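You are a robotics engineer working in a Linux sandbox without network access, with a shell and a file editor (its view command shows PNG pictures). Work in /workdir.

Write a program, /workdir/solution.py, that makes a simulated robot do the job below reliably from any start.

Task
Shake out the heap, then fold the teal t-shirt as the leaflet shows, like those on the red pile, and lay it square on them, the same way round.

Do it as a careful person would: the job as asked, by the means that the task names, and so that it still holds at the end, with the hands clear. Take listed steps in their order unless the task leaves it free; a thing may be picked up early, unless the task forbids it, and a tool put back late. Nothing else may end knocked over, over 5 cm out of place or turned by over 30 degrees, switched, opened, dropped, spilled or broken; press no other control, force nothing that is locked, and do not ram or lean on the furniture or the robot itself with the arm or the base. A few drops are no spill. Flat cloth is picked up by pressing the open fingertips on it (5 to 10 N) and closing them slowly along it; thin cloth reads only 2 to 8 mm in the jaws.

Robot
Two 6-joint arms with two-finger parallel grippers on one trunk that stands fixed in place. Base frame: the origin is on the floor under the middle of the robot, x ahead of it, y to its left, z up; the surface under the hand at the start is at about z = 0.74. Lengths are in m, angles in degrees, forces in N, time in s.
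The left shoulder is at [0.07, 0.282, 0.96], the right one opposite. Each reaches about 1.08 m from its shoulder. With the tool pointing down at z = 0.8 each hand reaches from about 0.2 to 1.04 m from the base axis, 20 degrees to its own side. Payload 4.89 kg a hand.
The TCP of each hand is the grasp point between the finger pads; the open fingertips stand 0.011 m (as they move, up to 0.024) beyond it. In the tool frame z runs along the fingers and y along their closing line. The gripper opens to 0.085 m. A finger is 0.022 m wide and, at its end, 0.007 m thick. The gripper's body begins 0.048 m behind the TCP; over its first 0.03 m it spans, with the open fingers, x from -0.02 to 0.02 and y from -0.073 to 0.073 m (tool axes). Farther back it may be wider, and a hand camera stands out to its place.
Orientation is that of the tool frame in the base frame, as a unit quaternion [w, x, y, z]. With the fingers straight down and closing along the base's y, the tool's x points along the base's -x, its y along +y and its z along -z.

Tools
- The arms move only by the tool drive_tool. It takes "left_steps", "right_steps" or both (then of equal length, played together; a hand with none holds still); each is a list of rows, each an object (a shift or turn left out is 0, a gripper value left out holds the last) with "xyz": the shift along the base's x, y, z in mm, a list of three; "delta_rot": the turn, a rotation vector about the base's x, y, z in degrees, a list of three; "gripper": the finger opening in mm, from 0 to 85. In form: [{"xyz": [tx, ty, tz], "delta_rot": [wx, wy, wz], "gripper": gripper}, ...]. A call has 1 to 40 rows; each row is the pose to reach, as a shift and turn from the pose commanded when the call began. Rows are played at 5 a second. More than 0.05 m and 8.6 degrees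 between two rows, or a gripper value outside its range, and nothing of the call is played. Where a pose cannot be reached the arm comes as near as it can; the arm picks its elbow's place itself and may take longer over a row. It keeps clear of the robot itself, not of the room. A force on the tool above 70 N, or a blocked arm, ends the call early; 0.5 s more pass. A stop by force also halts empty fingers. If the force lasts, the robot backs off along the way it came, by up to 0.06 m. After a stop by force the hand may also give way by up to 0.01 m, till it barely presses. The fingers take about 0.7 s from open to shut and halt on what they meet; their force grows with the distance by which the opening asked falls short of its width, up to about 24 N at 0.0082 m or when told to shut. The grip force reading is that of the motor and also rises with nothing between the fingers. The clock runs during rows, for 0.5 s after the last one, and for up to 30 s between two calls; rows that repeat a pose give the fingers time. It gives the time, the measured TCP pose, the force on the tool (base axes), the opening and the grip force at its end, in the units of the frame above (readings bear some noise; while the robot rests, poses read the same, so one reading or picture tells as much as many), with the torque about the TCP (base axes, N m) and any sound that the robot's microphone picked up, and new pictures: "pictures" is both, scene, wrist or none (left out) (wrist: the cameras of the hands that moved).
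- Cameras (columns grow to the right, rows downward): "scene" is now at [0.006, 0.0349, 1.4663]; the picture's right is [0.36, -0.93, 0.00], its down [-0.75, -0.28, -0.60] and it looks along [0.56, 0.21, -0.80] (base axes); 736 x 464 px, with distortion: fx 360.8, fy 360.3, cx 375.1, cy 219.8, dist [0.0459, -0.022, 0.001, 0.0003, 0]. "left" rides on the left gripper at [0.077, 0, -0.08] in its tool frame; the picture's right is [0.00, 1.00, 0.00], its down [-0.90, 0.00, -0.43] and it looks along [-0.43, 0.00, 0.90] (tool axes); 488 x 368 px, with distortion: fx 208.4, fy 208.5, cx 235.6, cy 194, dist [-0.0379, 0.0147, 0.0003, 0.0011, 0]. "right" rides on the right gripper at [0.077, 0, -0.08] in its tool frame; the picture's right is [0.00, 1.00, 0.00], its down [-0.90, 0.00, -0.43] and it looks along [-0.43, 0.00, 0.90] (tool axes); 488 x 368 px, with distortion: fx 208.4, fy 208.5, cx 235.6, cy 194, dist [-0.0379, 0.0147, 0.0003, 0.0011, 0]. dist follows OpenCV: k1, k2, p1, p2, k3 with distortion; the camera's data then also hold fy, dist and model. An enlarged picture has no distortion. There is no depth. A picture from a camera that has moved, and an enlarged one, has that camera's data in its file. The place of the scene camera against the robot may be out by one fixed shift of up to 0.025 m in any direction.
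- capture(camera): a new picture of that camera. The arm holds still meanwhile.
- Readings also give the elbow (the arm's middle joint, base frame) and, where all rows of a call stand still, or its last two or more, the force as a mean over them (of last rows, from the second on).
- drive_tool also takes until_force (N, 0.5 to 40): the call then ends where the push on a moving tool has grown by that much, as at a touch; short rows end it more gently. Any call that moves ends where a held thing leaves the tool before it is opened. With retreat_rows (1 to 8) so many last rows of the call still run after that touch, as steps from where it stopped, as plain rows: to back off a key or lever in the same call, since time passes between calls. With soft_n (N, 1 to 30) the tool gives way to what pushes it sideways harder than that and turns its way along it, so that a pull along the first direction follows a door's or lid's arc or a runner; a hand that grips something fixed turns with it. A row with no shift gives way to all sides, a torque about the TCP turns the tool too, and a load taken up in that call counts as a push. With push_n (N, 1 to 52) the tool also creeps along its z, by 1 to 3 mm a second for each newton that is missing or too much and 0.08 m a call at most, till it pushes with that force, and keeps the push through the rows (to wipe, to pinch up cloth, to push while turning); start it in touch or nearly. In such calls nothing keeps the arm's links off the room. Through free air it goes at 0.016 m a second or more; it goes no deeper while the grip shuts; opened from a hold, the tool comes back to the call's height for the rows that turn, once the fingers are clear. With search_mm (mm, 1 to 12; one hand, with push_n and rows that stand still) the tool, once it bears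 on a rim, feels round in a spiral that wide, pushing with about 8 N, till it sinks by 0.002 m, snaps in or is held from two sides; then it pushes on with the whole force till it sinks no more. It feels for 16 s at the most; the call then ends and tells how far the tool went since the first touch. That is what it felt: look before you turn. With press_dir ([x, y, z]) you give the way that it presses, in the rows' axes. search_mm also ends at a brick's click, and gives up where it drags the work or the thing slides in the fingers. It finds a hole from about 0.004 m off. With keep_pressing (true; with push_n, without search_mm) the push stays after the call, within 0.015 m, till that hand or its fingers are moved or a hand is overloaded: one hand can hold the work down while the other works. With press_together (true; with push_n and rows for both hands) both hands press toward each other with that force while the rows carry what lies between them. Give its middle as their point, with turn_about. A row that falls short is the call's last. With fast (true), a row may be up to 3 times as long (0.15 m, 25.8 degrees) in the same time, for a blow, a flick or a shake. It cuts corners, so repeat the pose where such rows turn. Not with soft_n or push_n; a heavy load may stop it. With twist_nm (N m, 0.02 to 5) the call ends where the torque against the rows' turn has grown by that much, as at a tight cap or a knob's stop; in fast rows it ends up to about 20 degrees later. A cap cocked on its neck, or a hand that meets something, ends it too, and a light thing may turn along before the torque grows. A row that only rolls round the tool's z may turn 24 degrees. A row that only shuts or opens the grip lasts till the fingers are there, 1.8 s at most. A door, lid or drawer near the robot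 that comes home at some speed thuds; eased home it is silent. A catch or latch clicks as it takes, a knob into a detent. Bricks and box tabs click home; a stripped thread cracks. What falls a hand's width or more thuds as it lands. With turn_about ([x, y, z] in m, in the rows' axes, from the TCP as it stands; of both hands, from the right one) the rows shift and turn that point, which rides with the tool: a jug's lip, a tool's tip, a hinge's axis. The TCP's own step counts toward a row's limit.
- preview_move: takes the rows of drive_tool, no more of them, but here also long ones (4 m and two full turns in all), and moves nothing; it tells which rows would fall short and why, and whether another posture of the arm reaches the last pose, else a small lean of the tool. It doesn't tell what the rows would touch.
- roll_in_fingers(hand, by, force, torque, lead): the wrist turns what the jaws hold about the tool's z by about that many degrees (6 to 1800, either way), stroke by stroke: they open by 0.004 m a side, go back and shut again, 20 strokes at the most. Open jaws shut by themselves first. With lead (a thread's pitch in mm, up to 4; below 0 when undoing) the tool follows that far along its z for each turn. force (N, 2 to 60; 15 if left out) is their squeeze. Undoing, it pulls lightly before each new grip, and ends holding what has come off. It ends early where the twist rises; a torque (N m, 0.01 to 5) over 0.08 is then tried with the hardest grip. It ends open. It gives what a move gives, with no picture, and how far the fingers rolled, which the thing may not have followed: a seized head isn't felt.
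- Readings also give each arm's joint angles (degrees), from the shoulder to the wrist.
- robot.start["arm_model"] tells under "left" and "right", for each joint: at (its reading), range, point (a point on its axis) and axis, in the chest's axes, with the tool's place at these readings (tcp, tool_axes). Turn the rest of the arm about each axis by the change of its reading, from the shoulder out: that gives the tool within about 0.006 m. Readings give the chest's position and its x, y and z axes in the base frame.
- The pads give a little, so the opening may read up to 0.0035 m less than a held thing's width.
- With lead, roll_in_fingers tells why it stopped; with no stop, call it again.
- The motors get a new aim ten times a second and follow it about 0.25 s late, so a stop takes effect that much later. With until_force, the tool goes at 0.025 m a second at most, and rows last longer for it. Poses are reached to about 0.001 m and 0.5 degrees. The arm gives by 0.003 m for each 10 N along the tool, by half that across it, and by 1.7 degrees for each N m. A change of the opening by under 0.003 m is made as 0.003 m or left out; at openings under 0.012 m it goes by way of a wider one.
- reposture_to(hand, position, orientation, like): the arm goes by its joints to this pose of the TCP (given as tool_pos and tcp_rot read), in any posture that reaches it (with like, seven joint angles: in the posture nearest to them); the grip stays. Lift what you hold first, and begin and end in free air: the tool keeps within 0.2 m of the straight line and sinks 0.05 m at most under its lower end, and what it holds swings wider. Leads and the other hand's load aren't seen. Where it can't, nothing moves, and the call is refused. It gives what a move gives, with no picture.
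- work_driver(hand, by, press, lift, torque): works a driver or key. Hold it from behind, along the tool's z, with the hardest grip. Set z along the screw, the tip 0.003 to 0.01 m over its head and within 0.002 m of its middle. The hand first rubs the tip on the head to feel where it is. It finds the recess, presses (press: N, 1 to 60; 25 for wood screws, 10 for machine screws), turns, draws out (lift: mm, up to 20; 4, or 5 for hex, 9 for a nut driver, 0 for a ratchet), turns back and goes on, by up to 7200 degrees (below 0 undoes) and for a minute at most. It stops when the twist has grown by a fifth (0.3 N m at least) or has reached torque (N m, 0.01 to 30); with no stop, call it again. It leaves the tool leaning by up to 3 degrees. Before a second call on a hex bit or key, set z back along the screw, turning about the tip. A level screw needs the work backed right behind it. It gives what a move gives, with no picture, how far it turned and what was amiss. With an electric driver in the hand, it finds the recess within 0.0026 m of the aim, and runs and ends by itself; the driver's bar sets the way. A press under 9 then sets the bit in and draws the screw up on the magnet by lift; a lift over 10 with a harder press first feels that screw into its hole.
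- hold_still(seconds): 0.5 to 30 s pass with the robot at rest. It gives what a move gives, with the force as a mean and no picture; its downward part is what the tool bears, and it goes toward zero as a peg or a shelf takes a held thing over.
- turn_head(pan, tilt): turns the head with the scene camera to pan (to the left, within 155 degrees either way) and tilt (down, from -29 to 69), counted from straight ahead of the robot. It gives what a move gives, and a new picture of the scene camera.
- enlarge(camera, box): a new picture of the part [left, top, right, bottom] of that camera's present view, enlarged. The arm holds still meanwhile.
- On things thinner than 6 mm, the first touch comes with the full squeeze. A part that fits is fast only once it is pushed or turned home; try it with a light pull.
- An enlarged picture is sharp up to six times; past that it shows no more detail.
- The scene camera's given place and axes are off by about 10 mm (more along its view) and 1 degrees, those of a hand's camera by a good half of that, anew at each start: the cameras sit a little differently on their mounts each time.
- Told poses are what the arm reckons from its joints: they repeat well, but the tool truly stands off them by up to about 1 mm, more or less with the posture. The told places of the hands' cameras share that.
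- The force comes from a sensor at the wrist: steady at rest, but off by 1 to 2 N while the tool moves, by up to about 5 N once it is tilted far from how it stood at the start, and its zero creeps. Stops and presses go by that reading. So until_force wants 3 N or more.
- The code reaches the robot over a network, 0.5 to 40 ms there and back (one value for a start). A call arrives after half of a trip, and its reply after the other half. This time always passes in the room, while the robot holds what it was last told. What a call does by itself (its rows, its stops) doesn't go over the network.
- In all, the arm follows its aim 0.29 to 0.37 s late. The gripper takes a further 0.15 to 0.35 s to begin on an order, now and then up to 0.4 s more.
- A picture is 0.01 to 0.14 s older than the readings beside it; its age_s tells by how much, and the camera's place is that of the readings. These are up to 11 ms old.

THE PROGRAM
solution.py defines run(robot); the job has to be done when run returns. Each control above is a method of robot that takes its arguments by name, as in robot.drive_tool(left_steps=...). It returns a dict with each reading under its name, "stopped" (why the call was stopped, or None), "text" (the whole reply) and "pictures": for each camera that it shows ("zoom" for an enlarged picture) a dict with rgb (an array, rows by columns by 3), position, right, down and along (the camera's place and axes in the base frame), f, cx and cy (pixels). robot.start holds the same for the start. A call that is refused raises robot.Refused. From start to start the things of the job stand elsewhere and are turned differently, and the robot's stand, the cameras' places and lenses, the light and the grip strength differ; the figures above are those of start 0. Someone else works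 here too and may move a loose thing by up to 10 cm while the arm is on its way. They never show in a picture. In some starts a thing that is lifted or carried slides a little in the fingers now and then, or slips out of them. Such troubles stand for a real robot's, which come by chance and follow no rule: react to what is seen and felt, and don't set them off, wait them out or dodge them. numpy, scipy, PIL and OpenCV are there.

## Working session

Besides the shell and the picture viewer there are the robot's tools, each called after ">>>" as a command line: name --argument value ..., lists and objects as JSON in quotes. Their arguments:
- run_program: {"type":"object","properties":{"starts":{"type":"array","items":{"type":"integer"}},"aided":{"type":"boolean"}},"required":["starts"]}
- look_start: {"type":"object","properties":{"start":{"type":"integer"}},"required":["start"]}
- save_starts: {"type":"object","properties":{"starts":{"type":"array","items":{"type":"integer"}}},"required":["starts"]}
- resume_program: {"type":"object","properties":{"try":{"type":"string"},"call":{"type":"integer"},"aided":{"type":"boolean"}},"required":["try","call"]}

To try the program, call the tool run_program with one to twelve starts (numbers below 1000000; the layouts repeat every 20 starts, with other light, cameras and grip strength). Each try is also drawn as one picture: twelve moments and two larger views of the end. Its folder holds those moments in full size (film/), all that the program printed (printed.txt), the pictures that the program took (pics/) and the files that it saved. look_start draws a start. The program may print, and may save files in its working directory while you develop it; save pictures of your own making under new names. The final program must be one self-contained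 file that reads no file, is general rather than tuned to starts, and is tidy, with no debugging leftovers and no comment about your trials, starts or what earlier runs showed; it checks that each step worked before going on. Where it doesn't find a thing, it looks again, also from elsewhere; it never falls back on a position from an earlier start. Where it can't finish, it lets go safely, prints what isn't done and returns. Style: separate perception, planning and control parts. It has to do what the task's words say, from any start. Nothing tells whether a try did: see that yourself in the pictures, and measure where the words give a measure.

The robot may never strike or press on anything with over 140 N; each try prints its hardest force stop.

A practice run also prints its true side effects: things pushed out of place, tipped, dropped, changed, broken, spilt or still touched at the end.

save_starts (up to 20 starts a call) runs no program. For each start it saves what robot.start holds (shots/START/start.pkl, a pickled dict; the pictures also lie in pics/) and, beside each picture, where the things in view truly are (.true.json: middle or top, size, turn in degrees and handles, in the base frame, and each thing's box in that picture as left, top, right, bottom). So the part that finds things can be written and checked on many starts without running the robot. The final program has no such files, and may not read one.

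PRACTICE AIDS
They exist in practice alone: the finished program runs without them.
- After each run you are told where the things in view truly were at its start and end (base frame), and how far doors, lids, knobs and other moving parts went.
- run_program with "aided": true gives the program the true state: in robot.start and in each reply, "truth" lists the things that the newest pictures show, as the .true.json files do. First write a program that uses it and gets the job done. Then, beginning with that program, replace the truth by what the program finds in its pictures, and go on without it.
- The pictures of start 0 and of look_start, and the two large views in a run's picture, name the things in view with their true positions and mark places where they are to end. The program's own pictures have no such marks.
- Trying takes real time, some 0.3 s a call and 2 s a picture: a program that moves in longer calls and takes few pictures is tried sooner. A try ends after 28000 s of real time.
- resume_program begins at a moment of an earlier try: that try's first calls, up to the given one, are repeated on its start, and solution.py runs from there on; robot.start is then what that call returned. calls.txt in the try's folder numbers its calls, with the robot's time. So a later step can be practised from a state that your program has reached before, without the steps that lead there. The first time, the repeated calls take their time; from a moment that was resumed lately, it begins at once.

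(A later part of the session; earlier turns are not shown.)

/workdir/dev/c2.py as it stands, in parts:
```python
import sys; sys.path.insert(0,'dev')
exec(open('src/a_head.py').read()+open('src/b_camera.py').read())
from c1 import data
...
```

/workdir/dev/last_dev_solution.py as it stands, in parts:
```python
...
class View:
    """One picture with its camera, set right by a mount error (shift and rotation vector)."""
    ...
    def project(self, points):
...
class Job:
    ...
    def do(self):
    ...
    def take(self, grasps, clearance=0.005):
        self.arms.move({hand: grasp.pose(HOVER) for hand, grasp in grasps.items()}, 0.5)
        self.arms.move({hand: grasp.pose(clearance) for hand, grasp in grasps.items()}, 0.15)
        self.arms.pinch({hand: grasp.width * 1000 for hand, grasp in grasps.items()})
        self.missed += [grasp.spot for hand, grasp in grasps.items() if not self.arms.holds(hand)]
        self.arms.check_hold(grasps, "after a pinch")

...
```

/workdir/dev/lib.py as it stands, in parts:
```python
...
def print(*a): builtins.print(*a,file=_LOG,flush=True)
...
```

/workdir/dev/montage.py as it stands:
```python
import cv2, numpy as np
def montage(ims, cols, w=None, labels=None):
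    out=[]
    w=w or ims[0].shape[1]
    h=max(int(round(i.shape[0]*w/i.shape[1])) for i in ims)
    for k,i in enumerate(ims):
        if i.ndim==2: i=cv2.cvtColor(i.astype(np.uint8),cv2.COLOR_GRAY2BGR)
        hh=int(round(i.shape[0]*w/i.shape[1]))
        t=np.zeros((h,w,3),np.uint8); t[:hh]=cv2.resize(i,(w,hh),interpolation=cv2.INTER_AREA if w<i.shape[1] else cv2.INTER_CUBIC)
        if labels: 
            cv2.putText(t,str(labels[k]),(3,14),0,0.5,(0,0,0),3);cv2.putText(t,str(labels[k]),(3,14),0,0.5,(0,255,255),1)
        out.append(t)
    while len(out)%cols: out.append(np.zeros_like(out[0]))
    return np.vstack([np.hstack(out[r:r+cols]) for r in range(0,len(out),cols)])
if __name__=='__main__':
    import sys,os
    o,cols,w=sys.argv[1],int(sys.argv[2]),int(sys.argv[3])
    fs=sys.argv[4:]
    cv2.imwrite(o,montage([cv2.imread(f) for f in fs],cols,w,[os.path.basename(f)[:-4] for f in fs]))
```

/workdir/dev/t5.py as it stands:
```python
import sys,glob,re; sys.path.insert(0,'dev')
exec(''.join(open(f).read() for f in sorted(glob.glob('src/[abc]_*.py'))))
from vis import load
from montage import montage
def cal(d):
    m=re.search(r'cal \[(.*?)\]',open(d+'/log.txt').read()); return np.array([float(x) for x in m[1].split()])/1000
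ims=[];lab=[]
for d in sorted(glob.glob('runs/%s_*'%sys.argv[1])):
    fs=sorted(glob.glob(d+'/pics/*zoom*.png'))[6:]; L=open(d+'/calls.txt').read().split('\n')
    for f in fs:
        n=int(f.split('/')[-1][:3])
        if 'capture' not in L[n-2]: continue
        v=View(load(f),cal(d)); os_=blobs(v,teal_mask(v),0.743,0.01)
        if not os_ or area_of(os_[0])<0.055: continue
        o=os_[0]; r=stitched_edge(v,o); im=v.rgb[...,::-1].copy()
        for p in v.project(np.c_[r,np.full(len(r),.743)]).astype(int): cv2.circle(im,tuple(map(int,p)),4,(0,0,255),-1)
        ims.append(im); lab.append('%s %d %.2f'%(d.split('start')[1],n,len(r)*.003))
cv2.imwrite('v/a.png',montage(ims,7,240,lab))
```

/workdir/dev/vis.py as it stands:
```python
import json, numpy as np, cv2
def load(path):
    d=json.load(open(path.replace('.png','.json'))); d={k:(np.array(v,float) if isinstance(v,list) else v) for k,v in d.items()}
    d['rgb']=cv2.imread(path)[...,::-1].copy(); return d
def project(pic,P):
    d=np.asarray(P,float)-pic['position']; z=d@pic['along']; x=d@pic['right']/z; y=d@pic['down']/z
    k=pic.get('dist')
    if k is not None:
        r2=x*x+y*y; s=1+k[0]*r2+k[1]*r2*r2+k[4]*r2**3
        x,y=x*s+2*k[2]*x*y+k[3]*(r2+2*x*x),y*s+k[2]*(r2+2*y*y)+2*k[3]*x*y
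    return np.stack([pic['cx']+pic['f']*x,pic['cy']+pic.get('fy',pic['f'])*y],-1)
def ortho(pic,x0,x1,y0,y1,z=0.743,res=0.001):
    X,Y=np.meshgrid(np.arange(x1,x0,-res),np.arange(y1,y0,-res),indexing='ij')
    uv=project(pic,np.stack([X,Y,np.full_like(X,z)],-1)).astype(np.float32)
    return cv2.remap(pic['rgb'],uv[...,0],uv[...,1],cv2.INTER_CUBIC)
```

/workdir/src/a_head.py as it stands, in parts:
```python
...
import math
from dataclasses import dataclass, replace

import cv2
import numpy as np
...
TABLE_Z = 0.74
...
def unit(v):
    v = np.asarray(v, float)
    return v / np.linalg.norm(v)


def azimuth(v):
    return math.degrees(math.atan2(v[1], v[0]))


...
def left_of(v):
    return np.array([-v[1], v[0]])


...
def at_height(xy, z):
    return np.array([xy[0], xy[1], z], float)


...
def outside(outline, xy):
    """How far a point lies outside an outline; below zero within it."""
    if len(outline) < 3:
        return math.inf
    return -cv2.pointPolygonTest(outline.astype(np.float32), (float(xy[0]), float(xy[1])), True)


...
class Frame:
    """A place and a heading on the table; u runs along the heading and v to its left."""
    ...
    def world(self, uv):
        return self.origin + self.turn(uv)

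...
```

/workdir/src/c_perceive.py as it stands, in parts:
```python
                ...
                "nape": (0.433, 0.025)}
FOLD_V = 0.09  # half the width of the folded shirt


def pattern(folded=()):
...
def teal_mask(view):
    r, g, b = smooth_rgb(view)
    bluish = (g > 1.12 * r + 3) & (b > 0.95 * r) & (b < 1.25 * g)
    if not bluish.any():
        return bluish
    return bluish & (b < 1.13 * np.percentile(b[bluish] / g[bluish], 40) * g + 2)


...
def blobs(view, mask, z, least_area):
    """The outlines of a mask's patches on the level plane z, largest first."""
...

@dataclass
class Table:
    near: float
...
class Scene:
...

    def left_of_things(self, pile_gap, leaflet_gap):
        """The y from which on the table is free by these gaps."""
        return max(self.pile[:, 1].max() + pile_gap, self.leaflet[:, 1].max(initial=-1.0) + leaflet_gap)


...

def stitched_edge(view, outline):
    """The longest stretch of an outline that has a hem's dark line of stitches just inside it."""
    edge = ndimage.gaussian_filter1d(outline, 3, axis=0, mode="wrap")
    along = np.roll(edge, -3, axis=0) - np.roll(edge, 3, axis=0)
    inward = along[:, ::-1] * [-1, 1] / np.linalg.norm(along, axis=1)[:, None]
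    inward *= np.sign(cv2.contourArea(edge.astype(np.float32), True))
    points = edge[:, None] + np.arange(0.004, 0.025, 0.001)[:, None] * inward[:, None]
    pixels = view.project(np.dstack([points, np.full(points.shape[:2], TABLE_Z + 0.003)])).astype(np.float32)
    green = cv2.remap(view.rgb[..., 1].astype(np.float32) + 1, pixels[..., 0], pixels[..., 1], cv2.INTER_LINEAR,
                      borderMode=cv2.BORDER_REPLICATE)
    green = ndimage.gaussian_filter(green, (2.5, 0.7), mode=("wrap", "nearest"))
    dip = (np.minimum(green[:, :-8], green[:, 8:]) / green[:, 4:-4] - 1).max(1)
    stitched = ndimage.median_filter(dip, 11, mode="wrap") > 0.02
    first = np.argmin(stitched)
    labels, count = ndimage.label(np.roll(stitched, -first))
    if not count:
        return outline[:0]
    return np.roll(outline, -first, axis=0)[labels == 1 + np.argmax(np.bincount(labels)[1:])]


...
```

View /workdir/v/a.png

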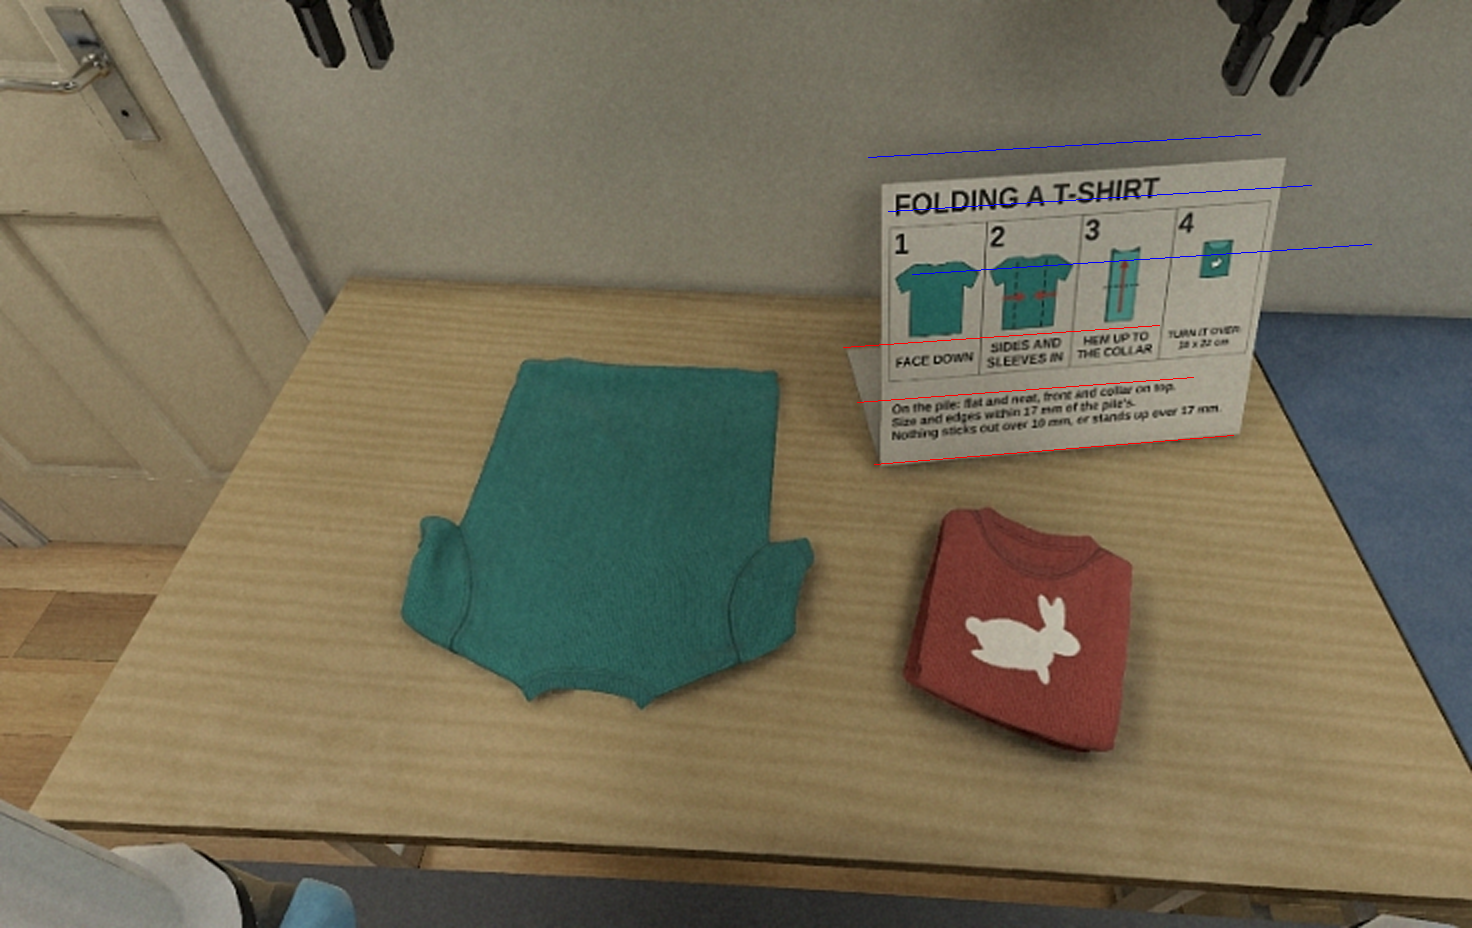

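```bash
cd /workdir && sed -i "s|if 'capture' not in L\[n-2\]: continue|if not glob.glob(d+'/pics/%03d_scene.png'%(n-1)): continue|" dev/t5.py && rm v/a.png && python dev/t5.py 009
```

```text
(no output)
```

View /workdir/v/a.png

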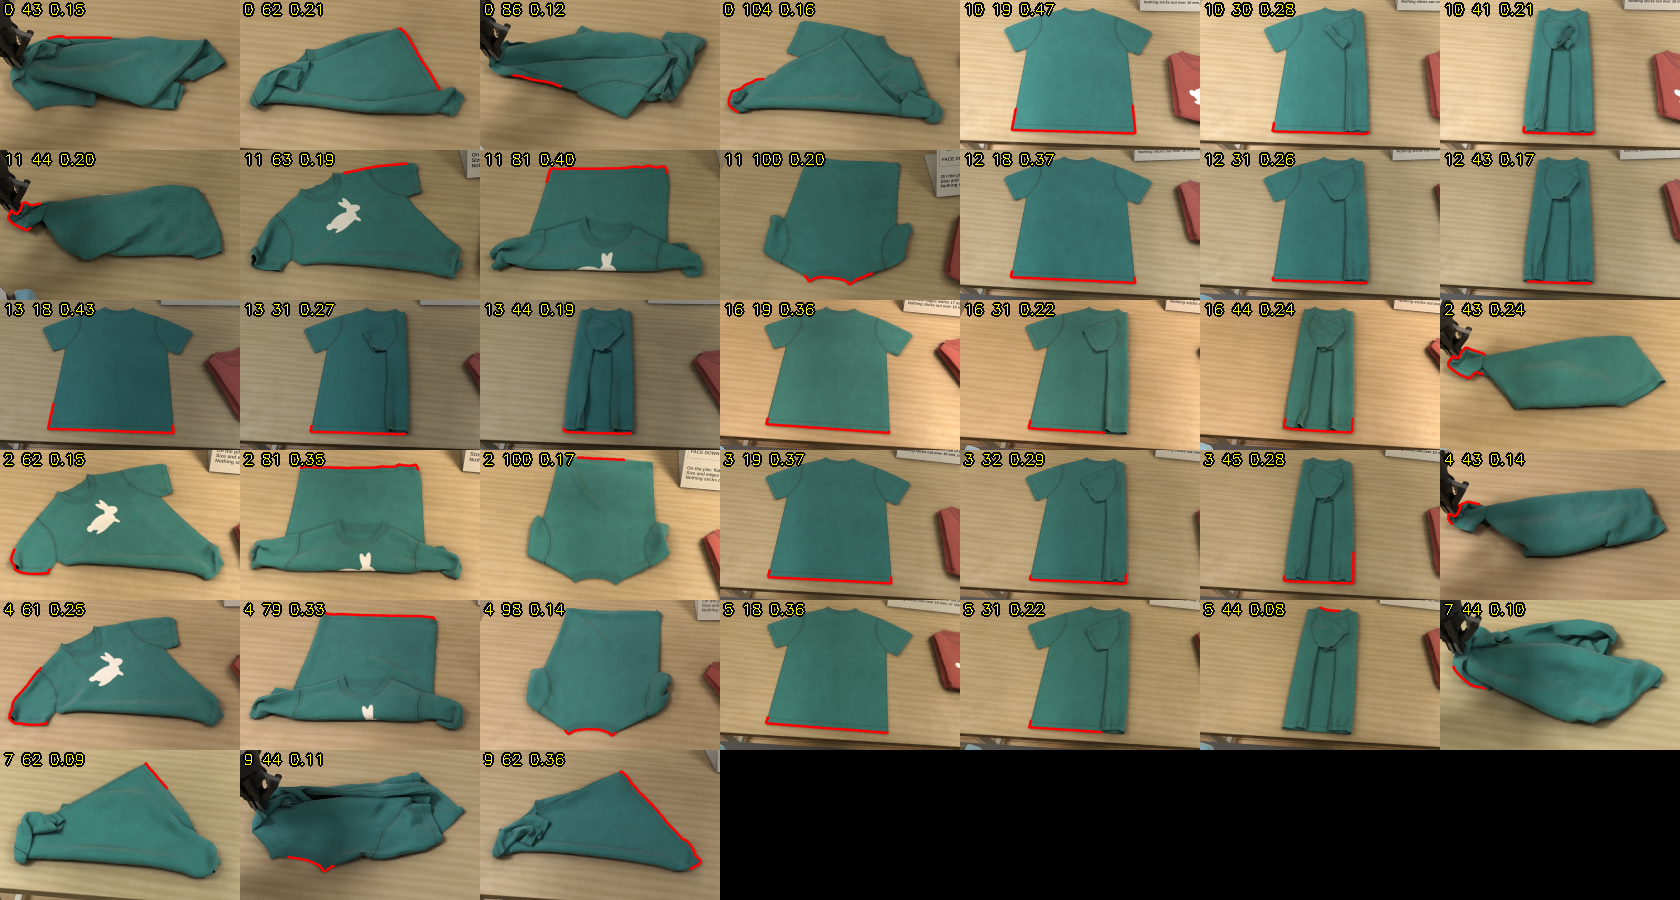

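```bash
cd /workdir && python - <<'EOF'
import re
p='src/c_perceive.py'; s=open(p).read()
a=s.index('def stitched_edge'); b=s.index('@dataclass\nclass Box:')
s=s[:a]+'''def stitch_contrast(view, outline):
    """For each point of an outline, how dark a line runs just inside it, as a hem's stitches do."""
    edge = ndimage.gaussian_filter1d(outline, 3, axis=0, mode="wrap")
    along = np.roll(edge, -3, axis=0) - np.roll(edge, 3, axis=0)
    inward = along[:, ::-1] * [-1, 1] / np.linalg.norm(along, axis=1)[:, None]
    inward *= np.sign(cv2.contourArea(edge.astype(np.float32), True))
    points = edge[:, None] + np.arange(0.004, 0.025, 0.001)[:, None] * inward[:, None]
    pixels = view.project(np.dstack([points, np.full(points.shape[:2], TABLE_Z + 0.003)])).astype(np.float32)
    green = cv2.remap(view.rgb[..., 1].astype(np.float32) + 1, pixels[..., 0], pixels[..., 1], cv2.INTER_LINEAR,
                      borderMode=cv2.BORDER_REPLICATE)
    green = ndimage.gaussian_filter(green, (2.5, 0.7), mode=("wrap", "nearest"))
    return (np.minimum(green[:, :-8], green[:, 8:]) / green[:, 4:-4] - 1).max(1)


def find_hem_corner(view, outline):
    """A large square corner with stitches along one side, as a frame that heads along those, or None."""
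    contrast = stitch_contrast(view, outline)
    polygon = cv2.approxPolyDP(outline.astype(np.float32), 0.012, True)[:, 0].astype(float)
    best = (0.012, None)
    for before, corner, after in zip(np.roll(polygon, 1, axis=0), polygon, np.roll(polygon, -1, axis=0)):
        sides = np.array([before - corner, after - corner])
        lengths = np.linalg.norm(sides, axis=1)
        square = abs(sides[0] @ sides[1]) < 0.45 * lengths.prod()
        if lengths.min() < 0.135 or not square or outside(outline, corner + 0.1 * sides.sum(0)) > 0:
            continue
        first = np.argmin(np.linalg.norm(outline - corner, axis=1))
        seen = [np.median(contrast.take(first + way * np.arange(8, 36), mode="wrap")) for way in (-1, 1)]
        if np.ptp(seen) > best[0]:
            best = (np.ptp(seen), Frame(corner, azimuth(sides[np.argmax(seen)])))
    return best[1]


'''+s[b:]
s=s.replace('''    def left_of_things(self, pile_gap, leaflet_gap):''','''    @cached_property
    def leaflet_face(self):
        """Points on the leaflet's front, which leans back from its foot."""
        if len(self.leaflet) < 3:
            return np.array([[self.table.far + 1, 0, 0]])
        left, right = (self.leaflet[np.argmin(self.leaflet @ [1, slant])] for slant in (-0.5, 0.5))
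        slope = at_height(LEAFLET_DEPTH * left_of(unit(right - left)), LEAFLET_HEIGHT)
        return np.array([at_height(foot, TABLE_Z) + share * slope
                         for foot in np.linspace(left, right, 22) for share in np.linspace(0, 1, 12)])

    def left_of_things(self, pile_gap, leaflet_gap):''')
s=s.replace('''FOLD_V = 0.09  # half the width of the folded shirt
''','''FOLD_V = 0.09  # half the width of the folded shirt
LEAFLET_DEPTH, LEAFLET_HEIGHT = 0.14, 0.265  # from its front foot to its ridge
''')
open(p,'w').write(s)
p='src/a_head.py'; s=open(p).read()
s=s.replace("from dataclasses import dataclass, replace\n","from dataclasses import dataclass, replace\nfrom functools import cached_property\n")
open(p,'w').write(s)
p='dev/t5.py'; s=open(p).read()
s=s.replace("r=stitched_edge(v,o);","F=find_hem_corner(v,o); r=F.world([[u,0] for u in np.arange(0,.33,.01)]) if F else o[:0];")
open(p,'w').write(s)
EOF
rm v/a.png; python dev/t5.py 009
```

```text
(no output)
```

View /workdir/v/a.png

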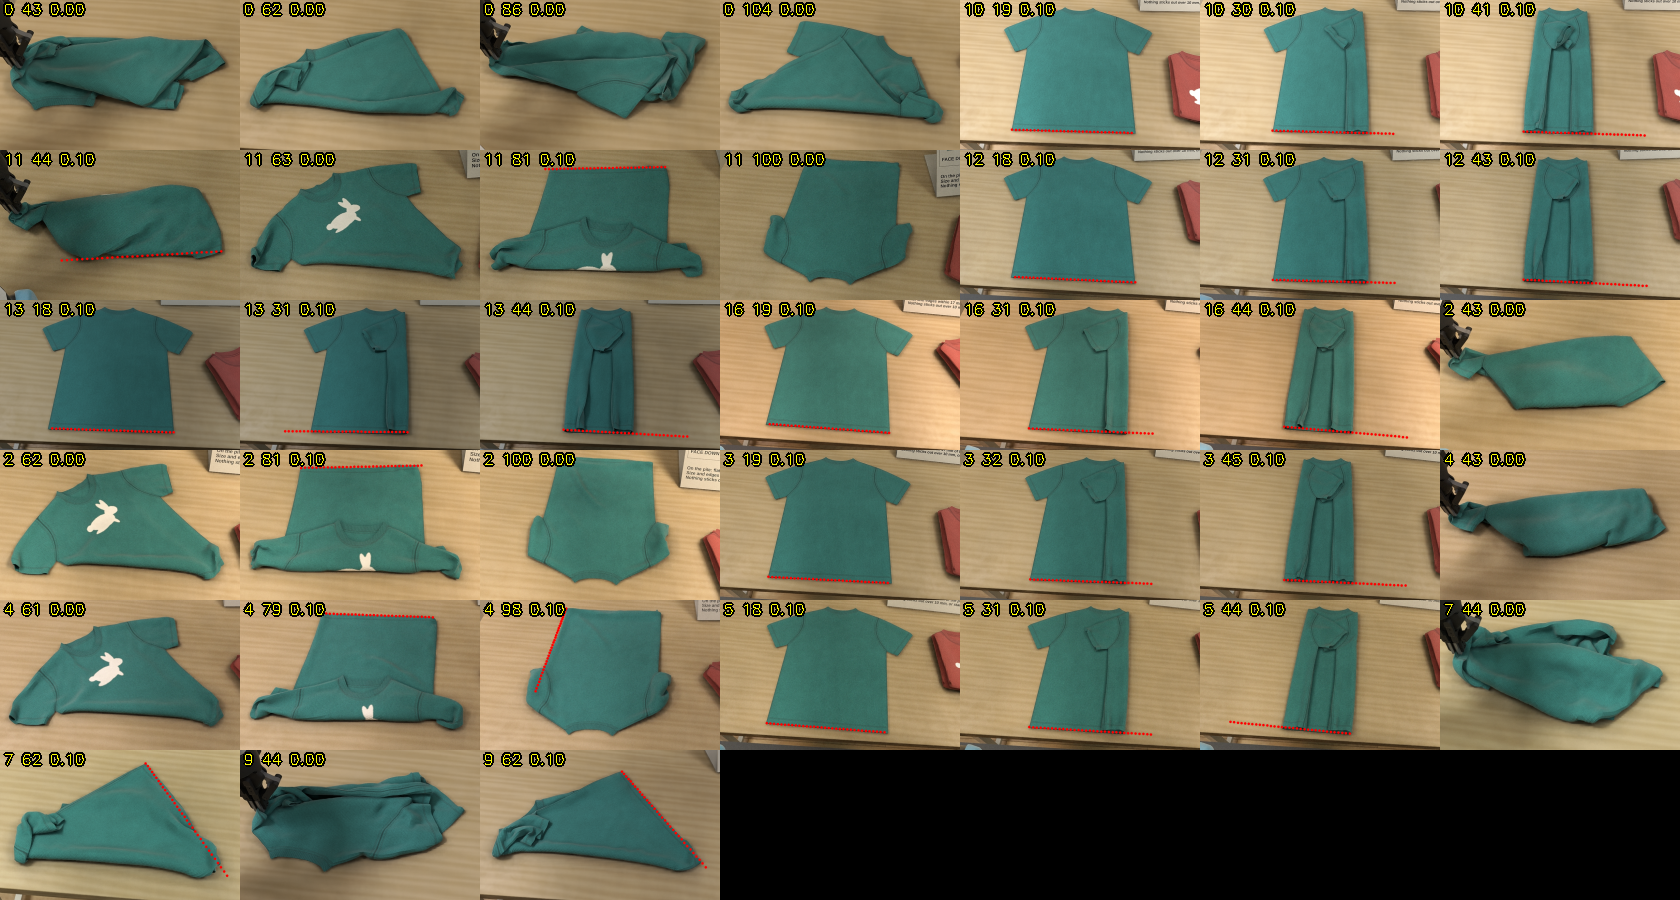

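```bash
cd /workdir && python - <<'EOF'
p='src/c_perceive.py'; s=open(p).read()
a=s.index('def find_hem_corner'); b=s.index('@dataclass\nclass Box:')
s=s[:a]+'''def find_hem_corner(view, outline):
    """A large square corner with stitches along one side, as a frame that heads along those, or None."""
    contrast = stitch_contrast(view, outline)
    bulge = np.linalg.norm(2 * outline - np.roll(outline, 20, axis=0) - np.roll(outline, -20, axis=0), axis=1)
    best = (0.012, None)
    for k in np.flatnonzero(bulge == ndimage.maximum_filter1d(bulge, 41, mode="wrap")):
        arms = [(k + way * np.arange(8, 48)) % len(outline) for way in (-1, 1)]
        sides = np.array([outline[arm[-1]] - outline[arm[0]] for arm in arms])
        lengths = np.linalg.norm(sides, axis=1)
        square = abs(sides[0] @ sides[1]) < 0.5 * lengths.prod()
        if lengths.min() < 0.1 or not square or outside(outline, outline[k] + 0.2 * sides.sum(0)) > 0:
            continue
        seen = [np.median(contrast[arm[:28]]) for arm in arms]
        if np.ptp(seen) > best[0] and max(seen) > 0.022:
            best = (np.ptp(seen), Frame(outline[k], azimuth(sides[np.argmax(seen)])))
    return best[1]


'''+s[b:]
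open(p,'w').write(s)
EOF
sed -i 's/montage(ims,7,240,lab)/montage(ims,8,170,lab)/' dev/t5.py; rm v/a.png; python dev/t5.py 009
```

```text
(no output)
```

View /workdir/v/a.png

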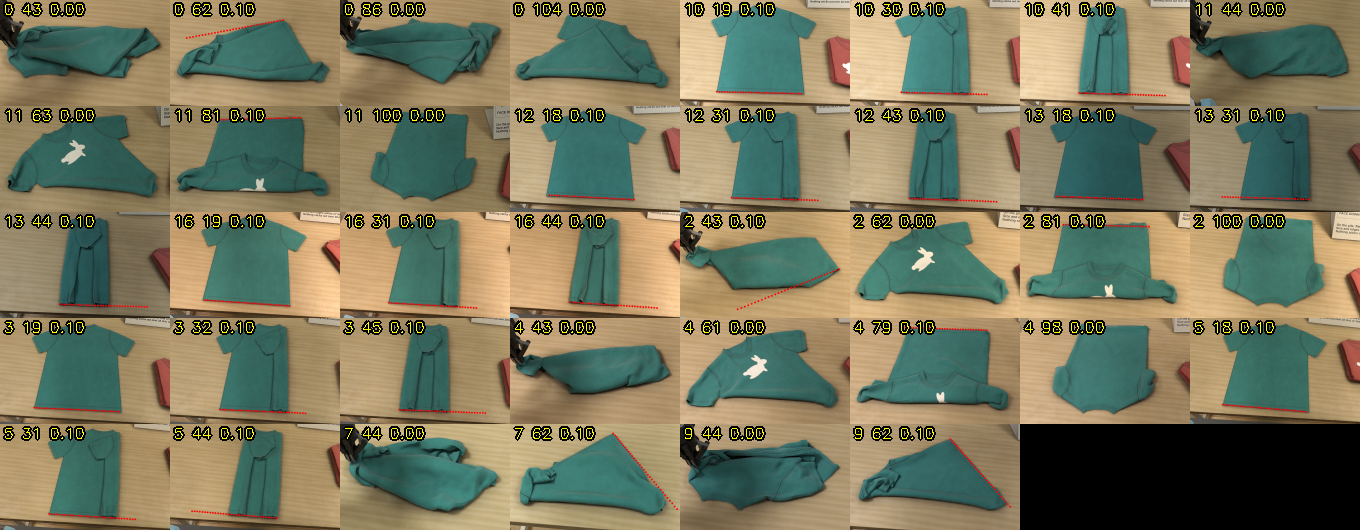

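```bash
cd /workdir && python - <<'EOF'
p='src/c_perceive.py'; s=open(p).read()
s=s.replace('''def stitch_contrast(view, outline):
    """For each point of an outline, how dark a line runs just inside it, as a hem's stitches do."""''','''def is_stitched(view, outline):
    """For each point of an outline, whether a faint line runs just inside it, as a hem's stitches do."""''')
s=s.replace('''    return (np.minimum(green[:, :-8], green[:, 8:]) / green[:, 4:-4] - 1).max(1)
''','''    contrast = (np.minimum(green[:, :-8], green[:, 8:]) / green[:, 4:-4] - 1).max(1)
    return (contrast > 0.022) & (contrast < 0.1)
''')
s=s.replace("    contrast = stitch_contrast(view, outline)\n","    stitched = is_stitched(view, outline)\n").replace("best = (0.012, None)","best = (0.3, None)")
s=s.replace('''        seen = [np.median(contrast[arm[:28]]) for arm in arms]
        if np.ptp(seen) > best[0] and max(seen) > 0.022:''','''        seen = [stitched[arm[:28]].mean() for arm in arms]
        if np.ptp(seen) > best[0]:''')
open(p,'w').write(s)
EOF
cat >> dev/t5.py <<'EOF'
for d in sorted(glob.glob('runs/%s_*'%sys.argv[1])):
    for f in sorted(glob.glob(d+'/pics/*zoom*.png'))[6:]:
        n=int(f.split('/')[-1][:3])
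        if not glob.glob(d+'/pics/%03d_scene.png'%(n-1)): continue
        v=View(load(f),cal(d)); os_=blobs(v,teal_mask(v),0.743,0.055)
        if os_: F=find_hem_corner(v,os_[0]); print(d.split('start')[1],n,F and round(F.angle),end=' | ')
EOF
python dev/t5.py 009
```

```text
0 43 None | 0 62 -149 | 0 86 None | 0 104 None | 10 19 -90 | 10 30 -90 | 10 41 90 | 11 44 None | 11 63 None | 11 81 95 | 11 100 None | 12 18 -90 | 12 31 -89 | 12 43 -89 | 13 18 90 | 13 31 89 | 13 44 -90 | 16 19 -90 | 16 31 -90 | 16 44 -89 | 2 43 117 | 2 62 None | 2 81 -88 | 2 100 -89 | 3 19 90 | 3 32 -89 | 3 45 91 | 4 43 None | 4 61 None | 4 79 90 | 4 98 179 | 5 18 -92 | 5 31 -90 | 5 44 -91 | 7 44 None | 7 62 -144 | 9 44 None | 9 62 -143 | 
```

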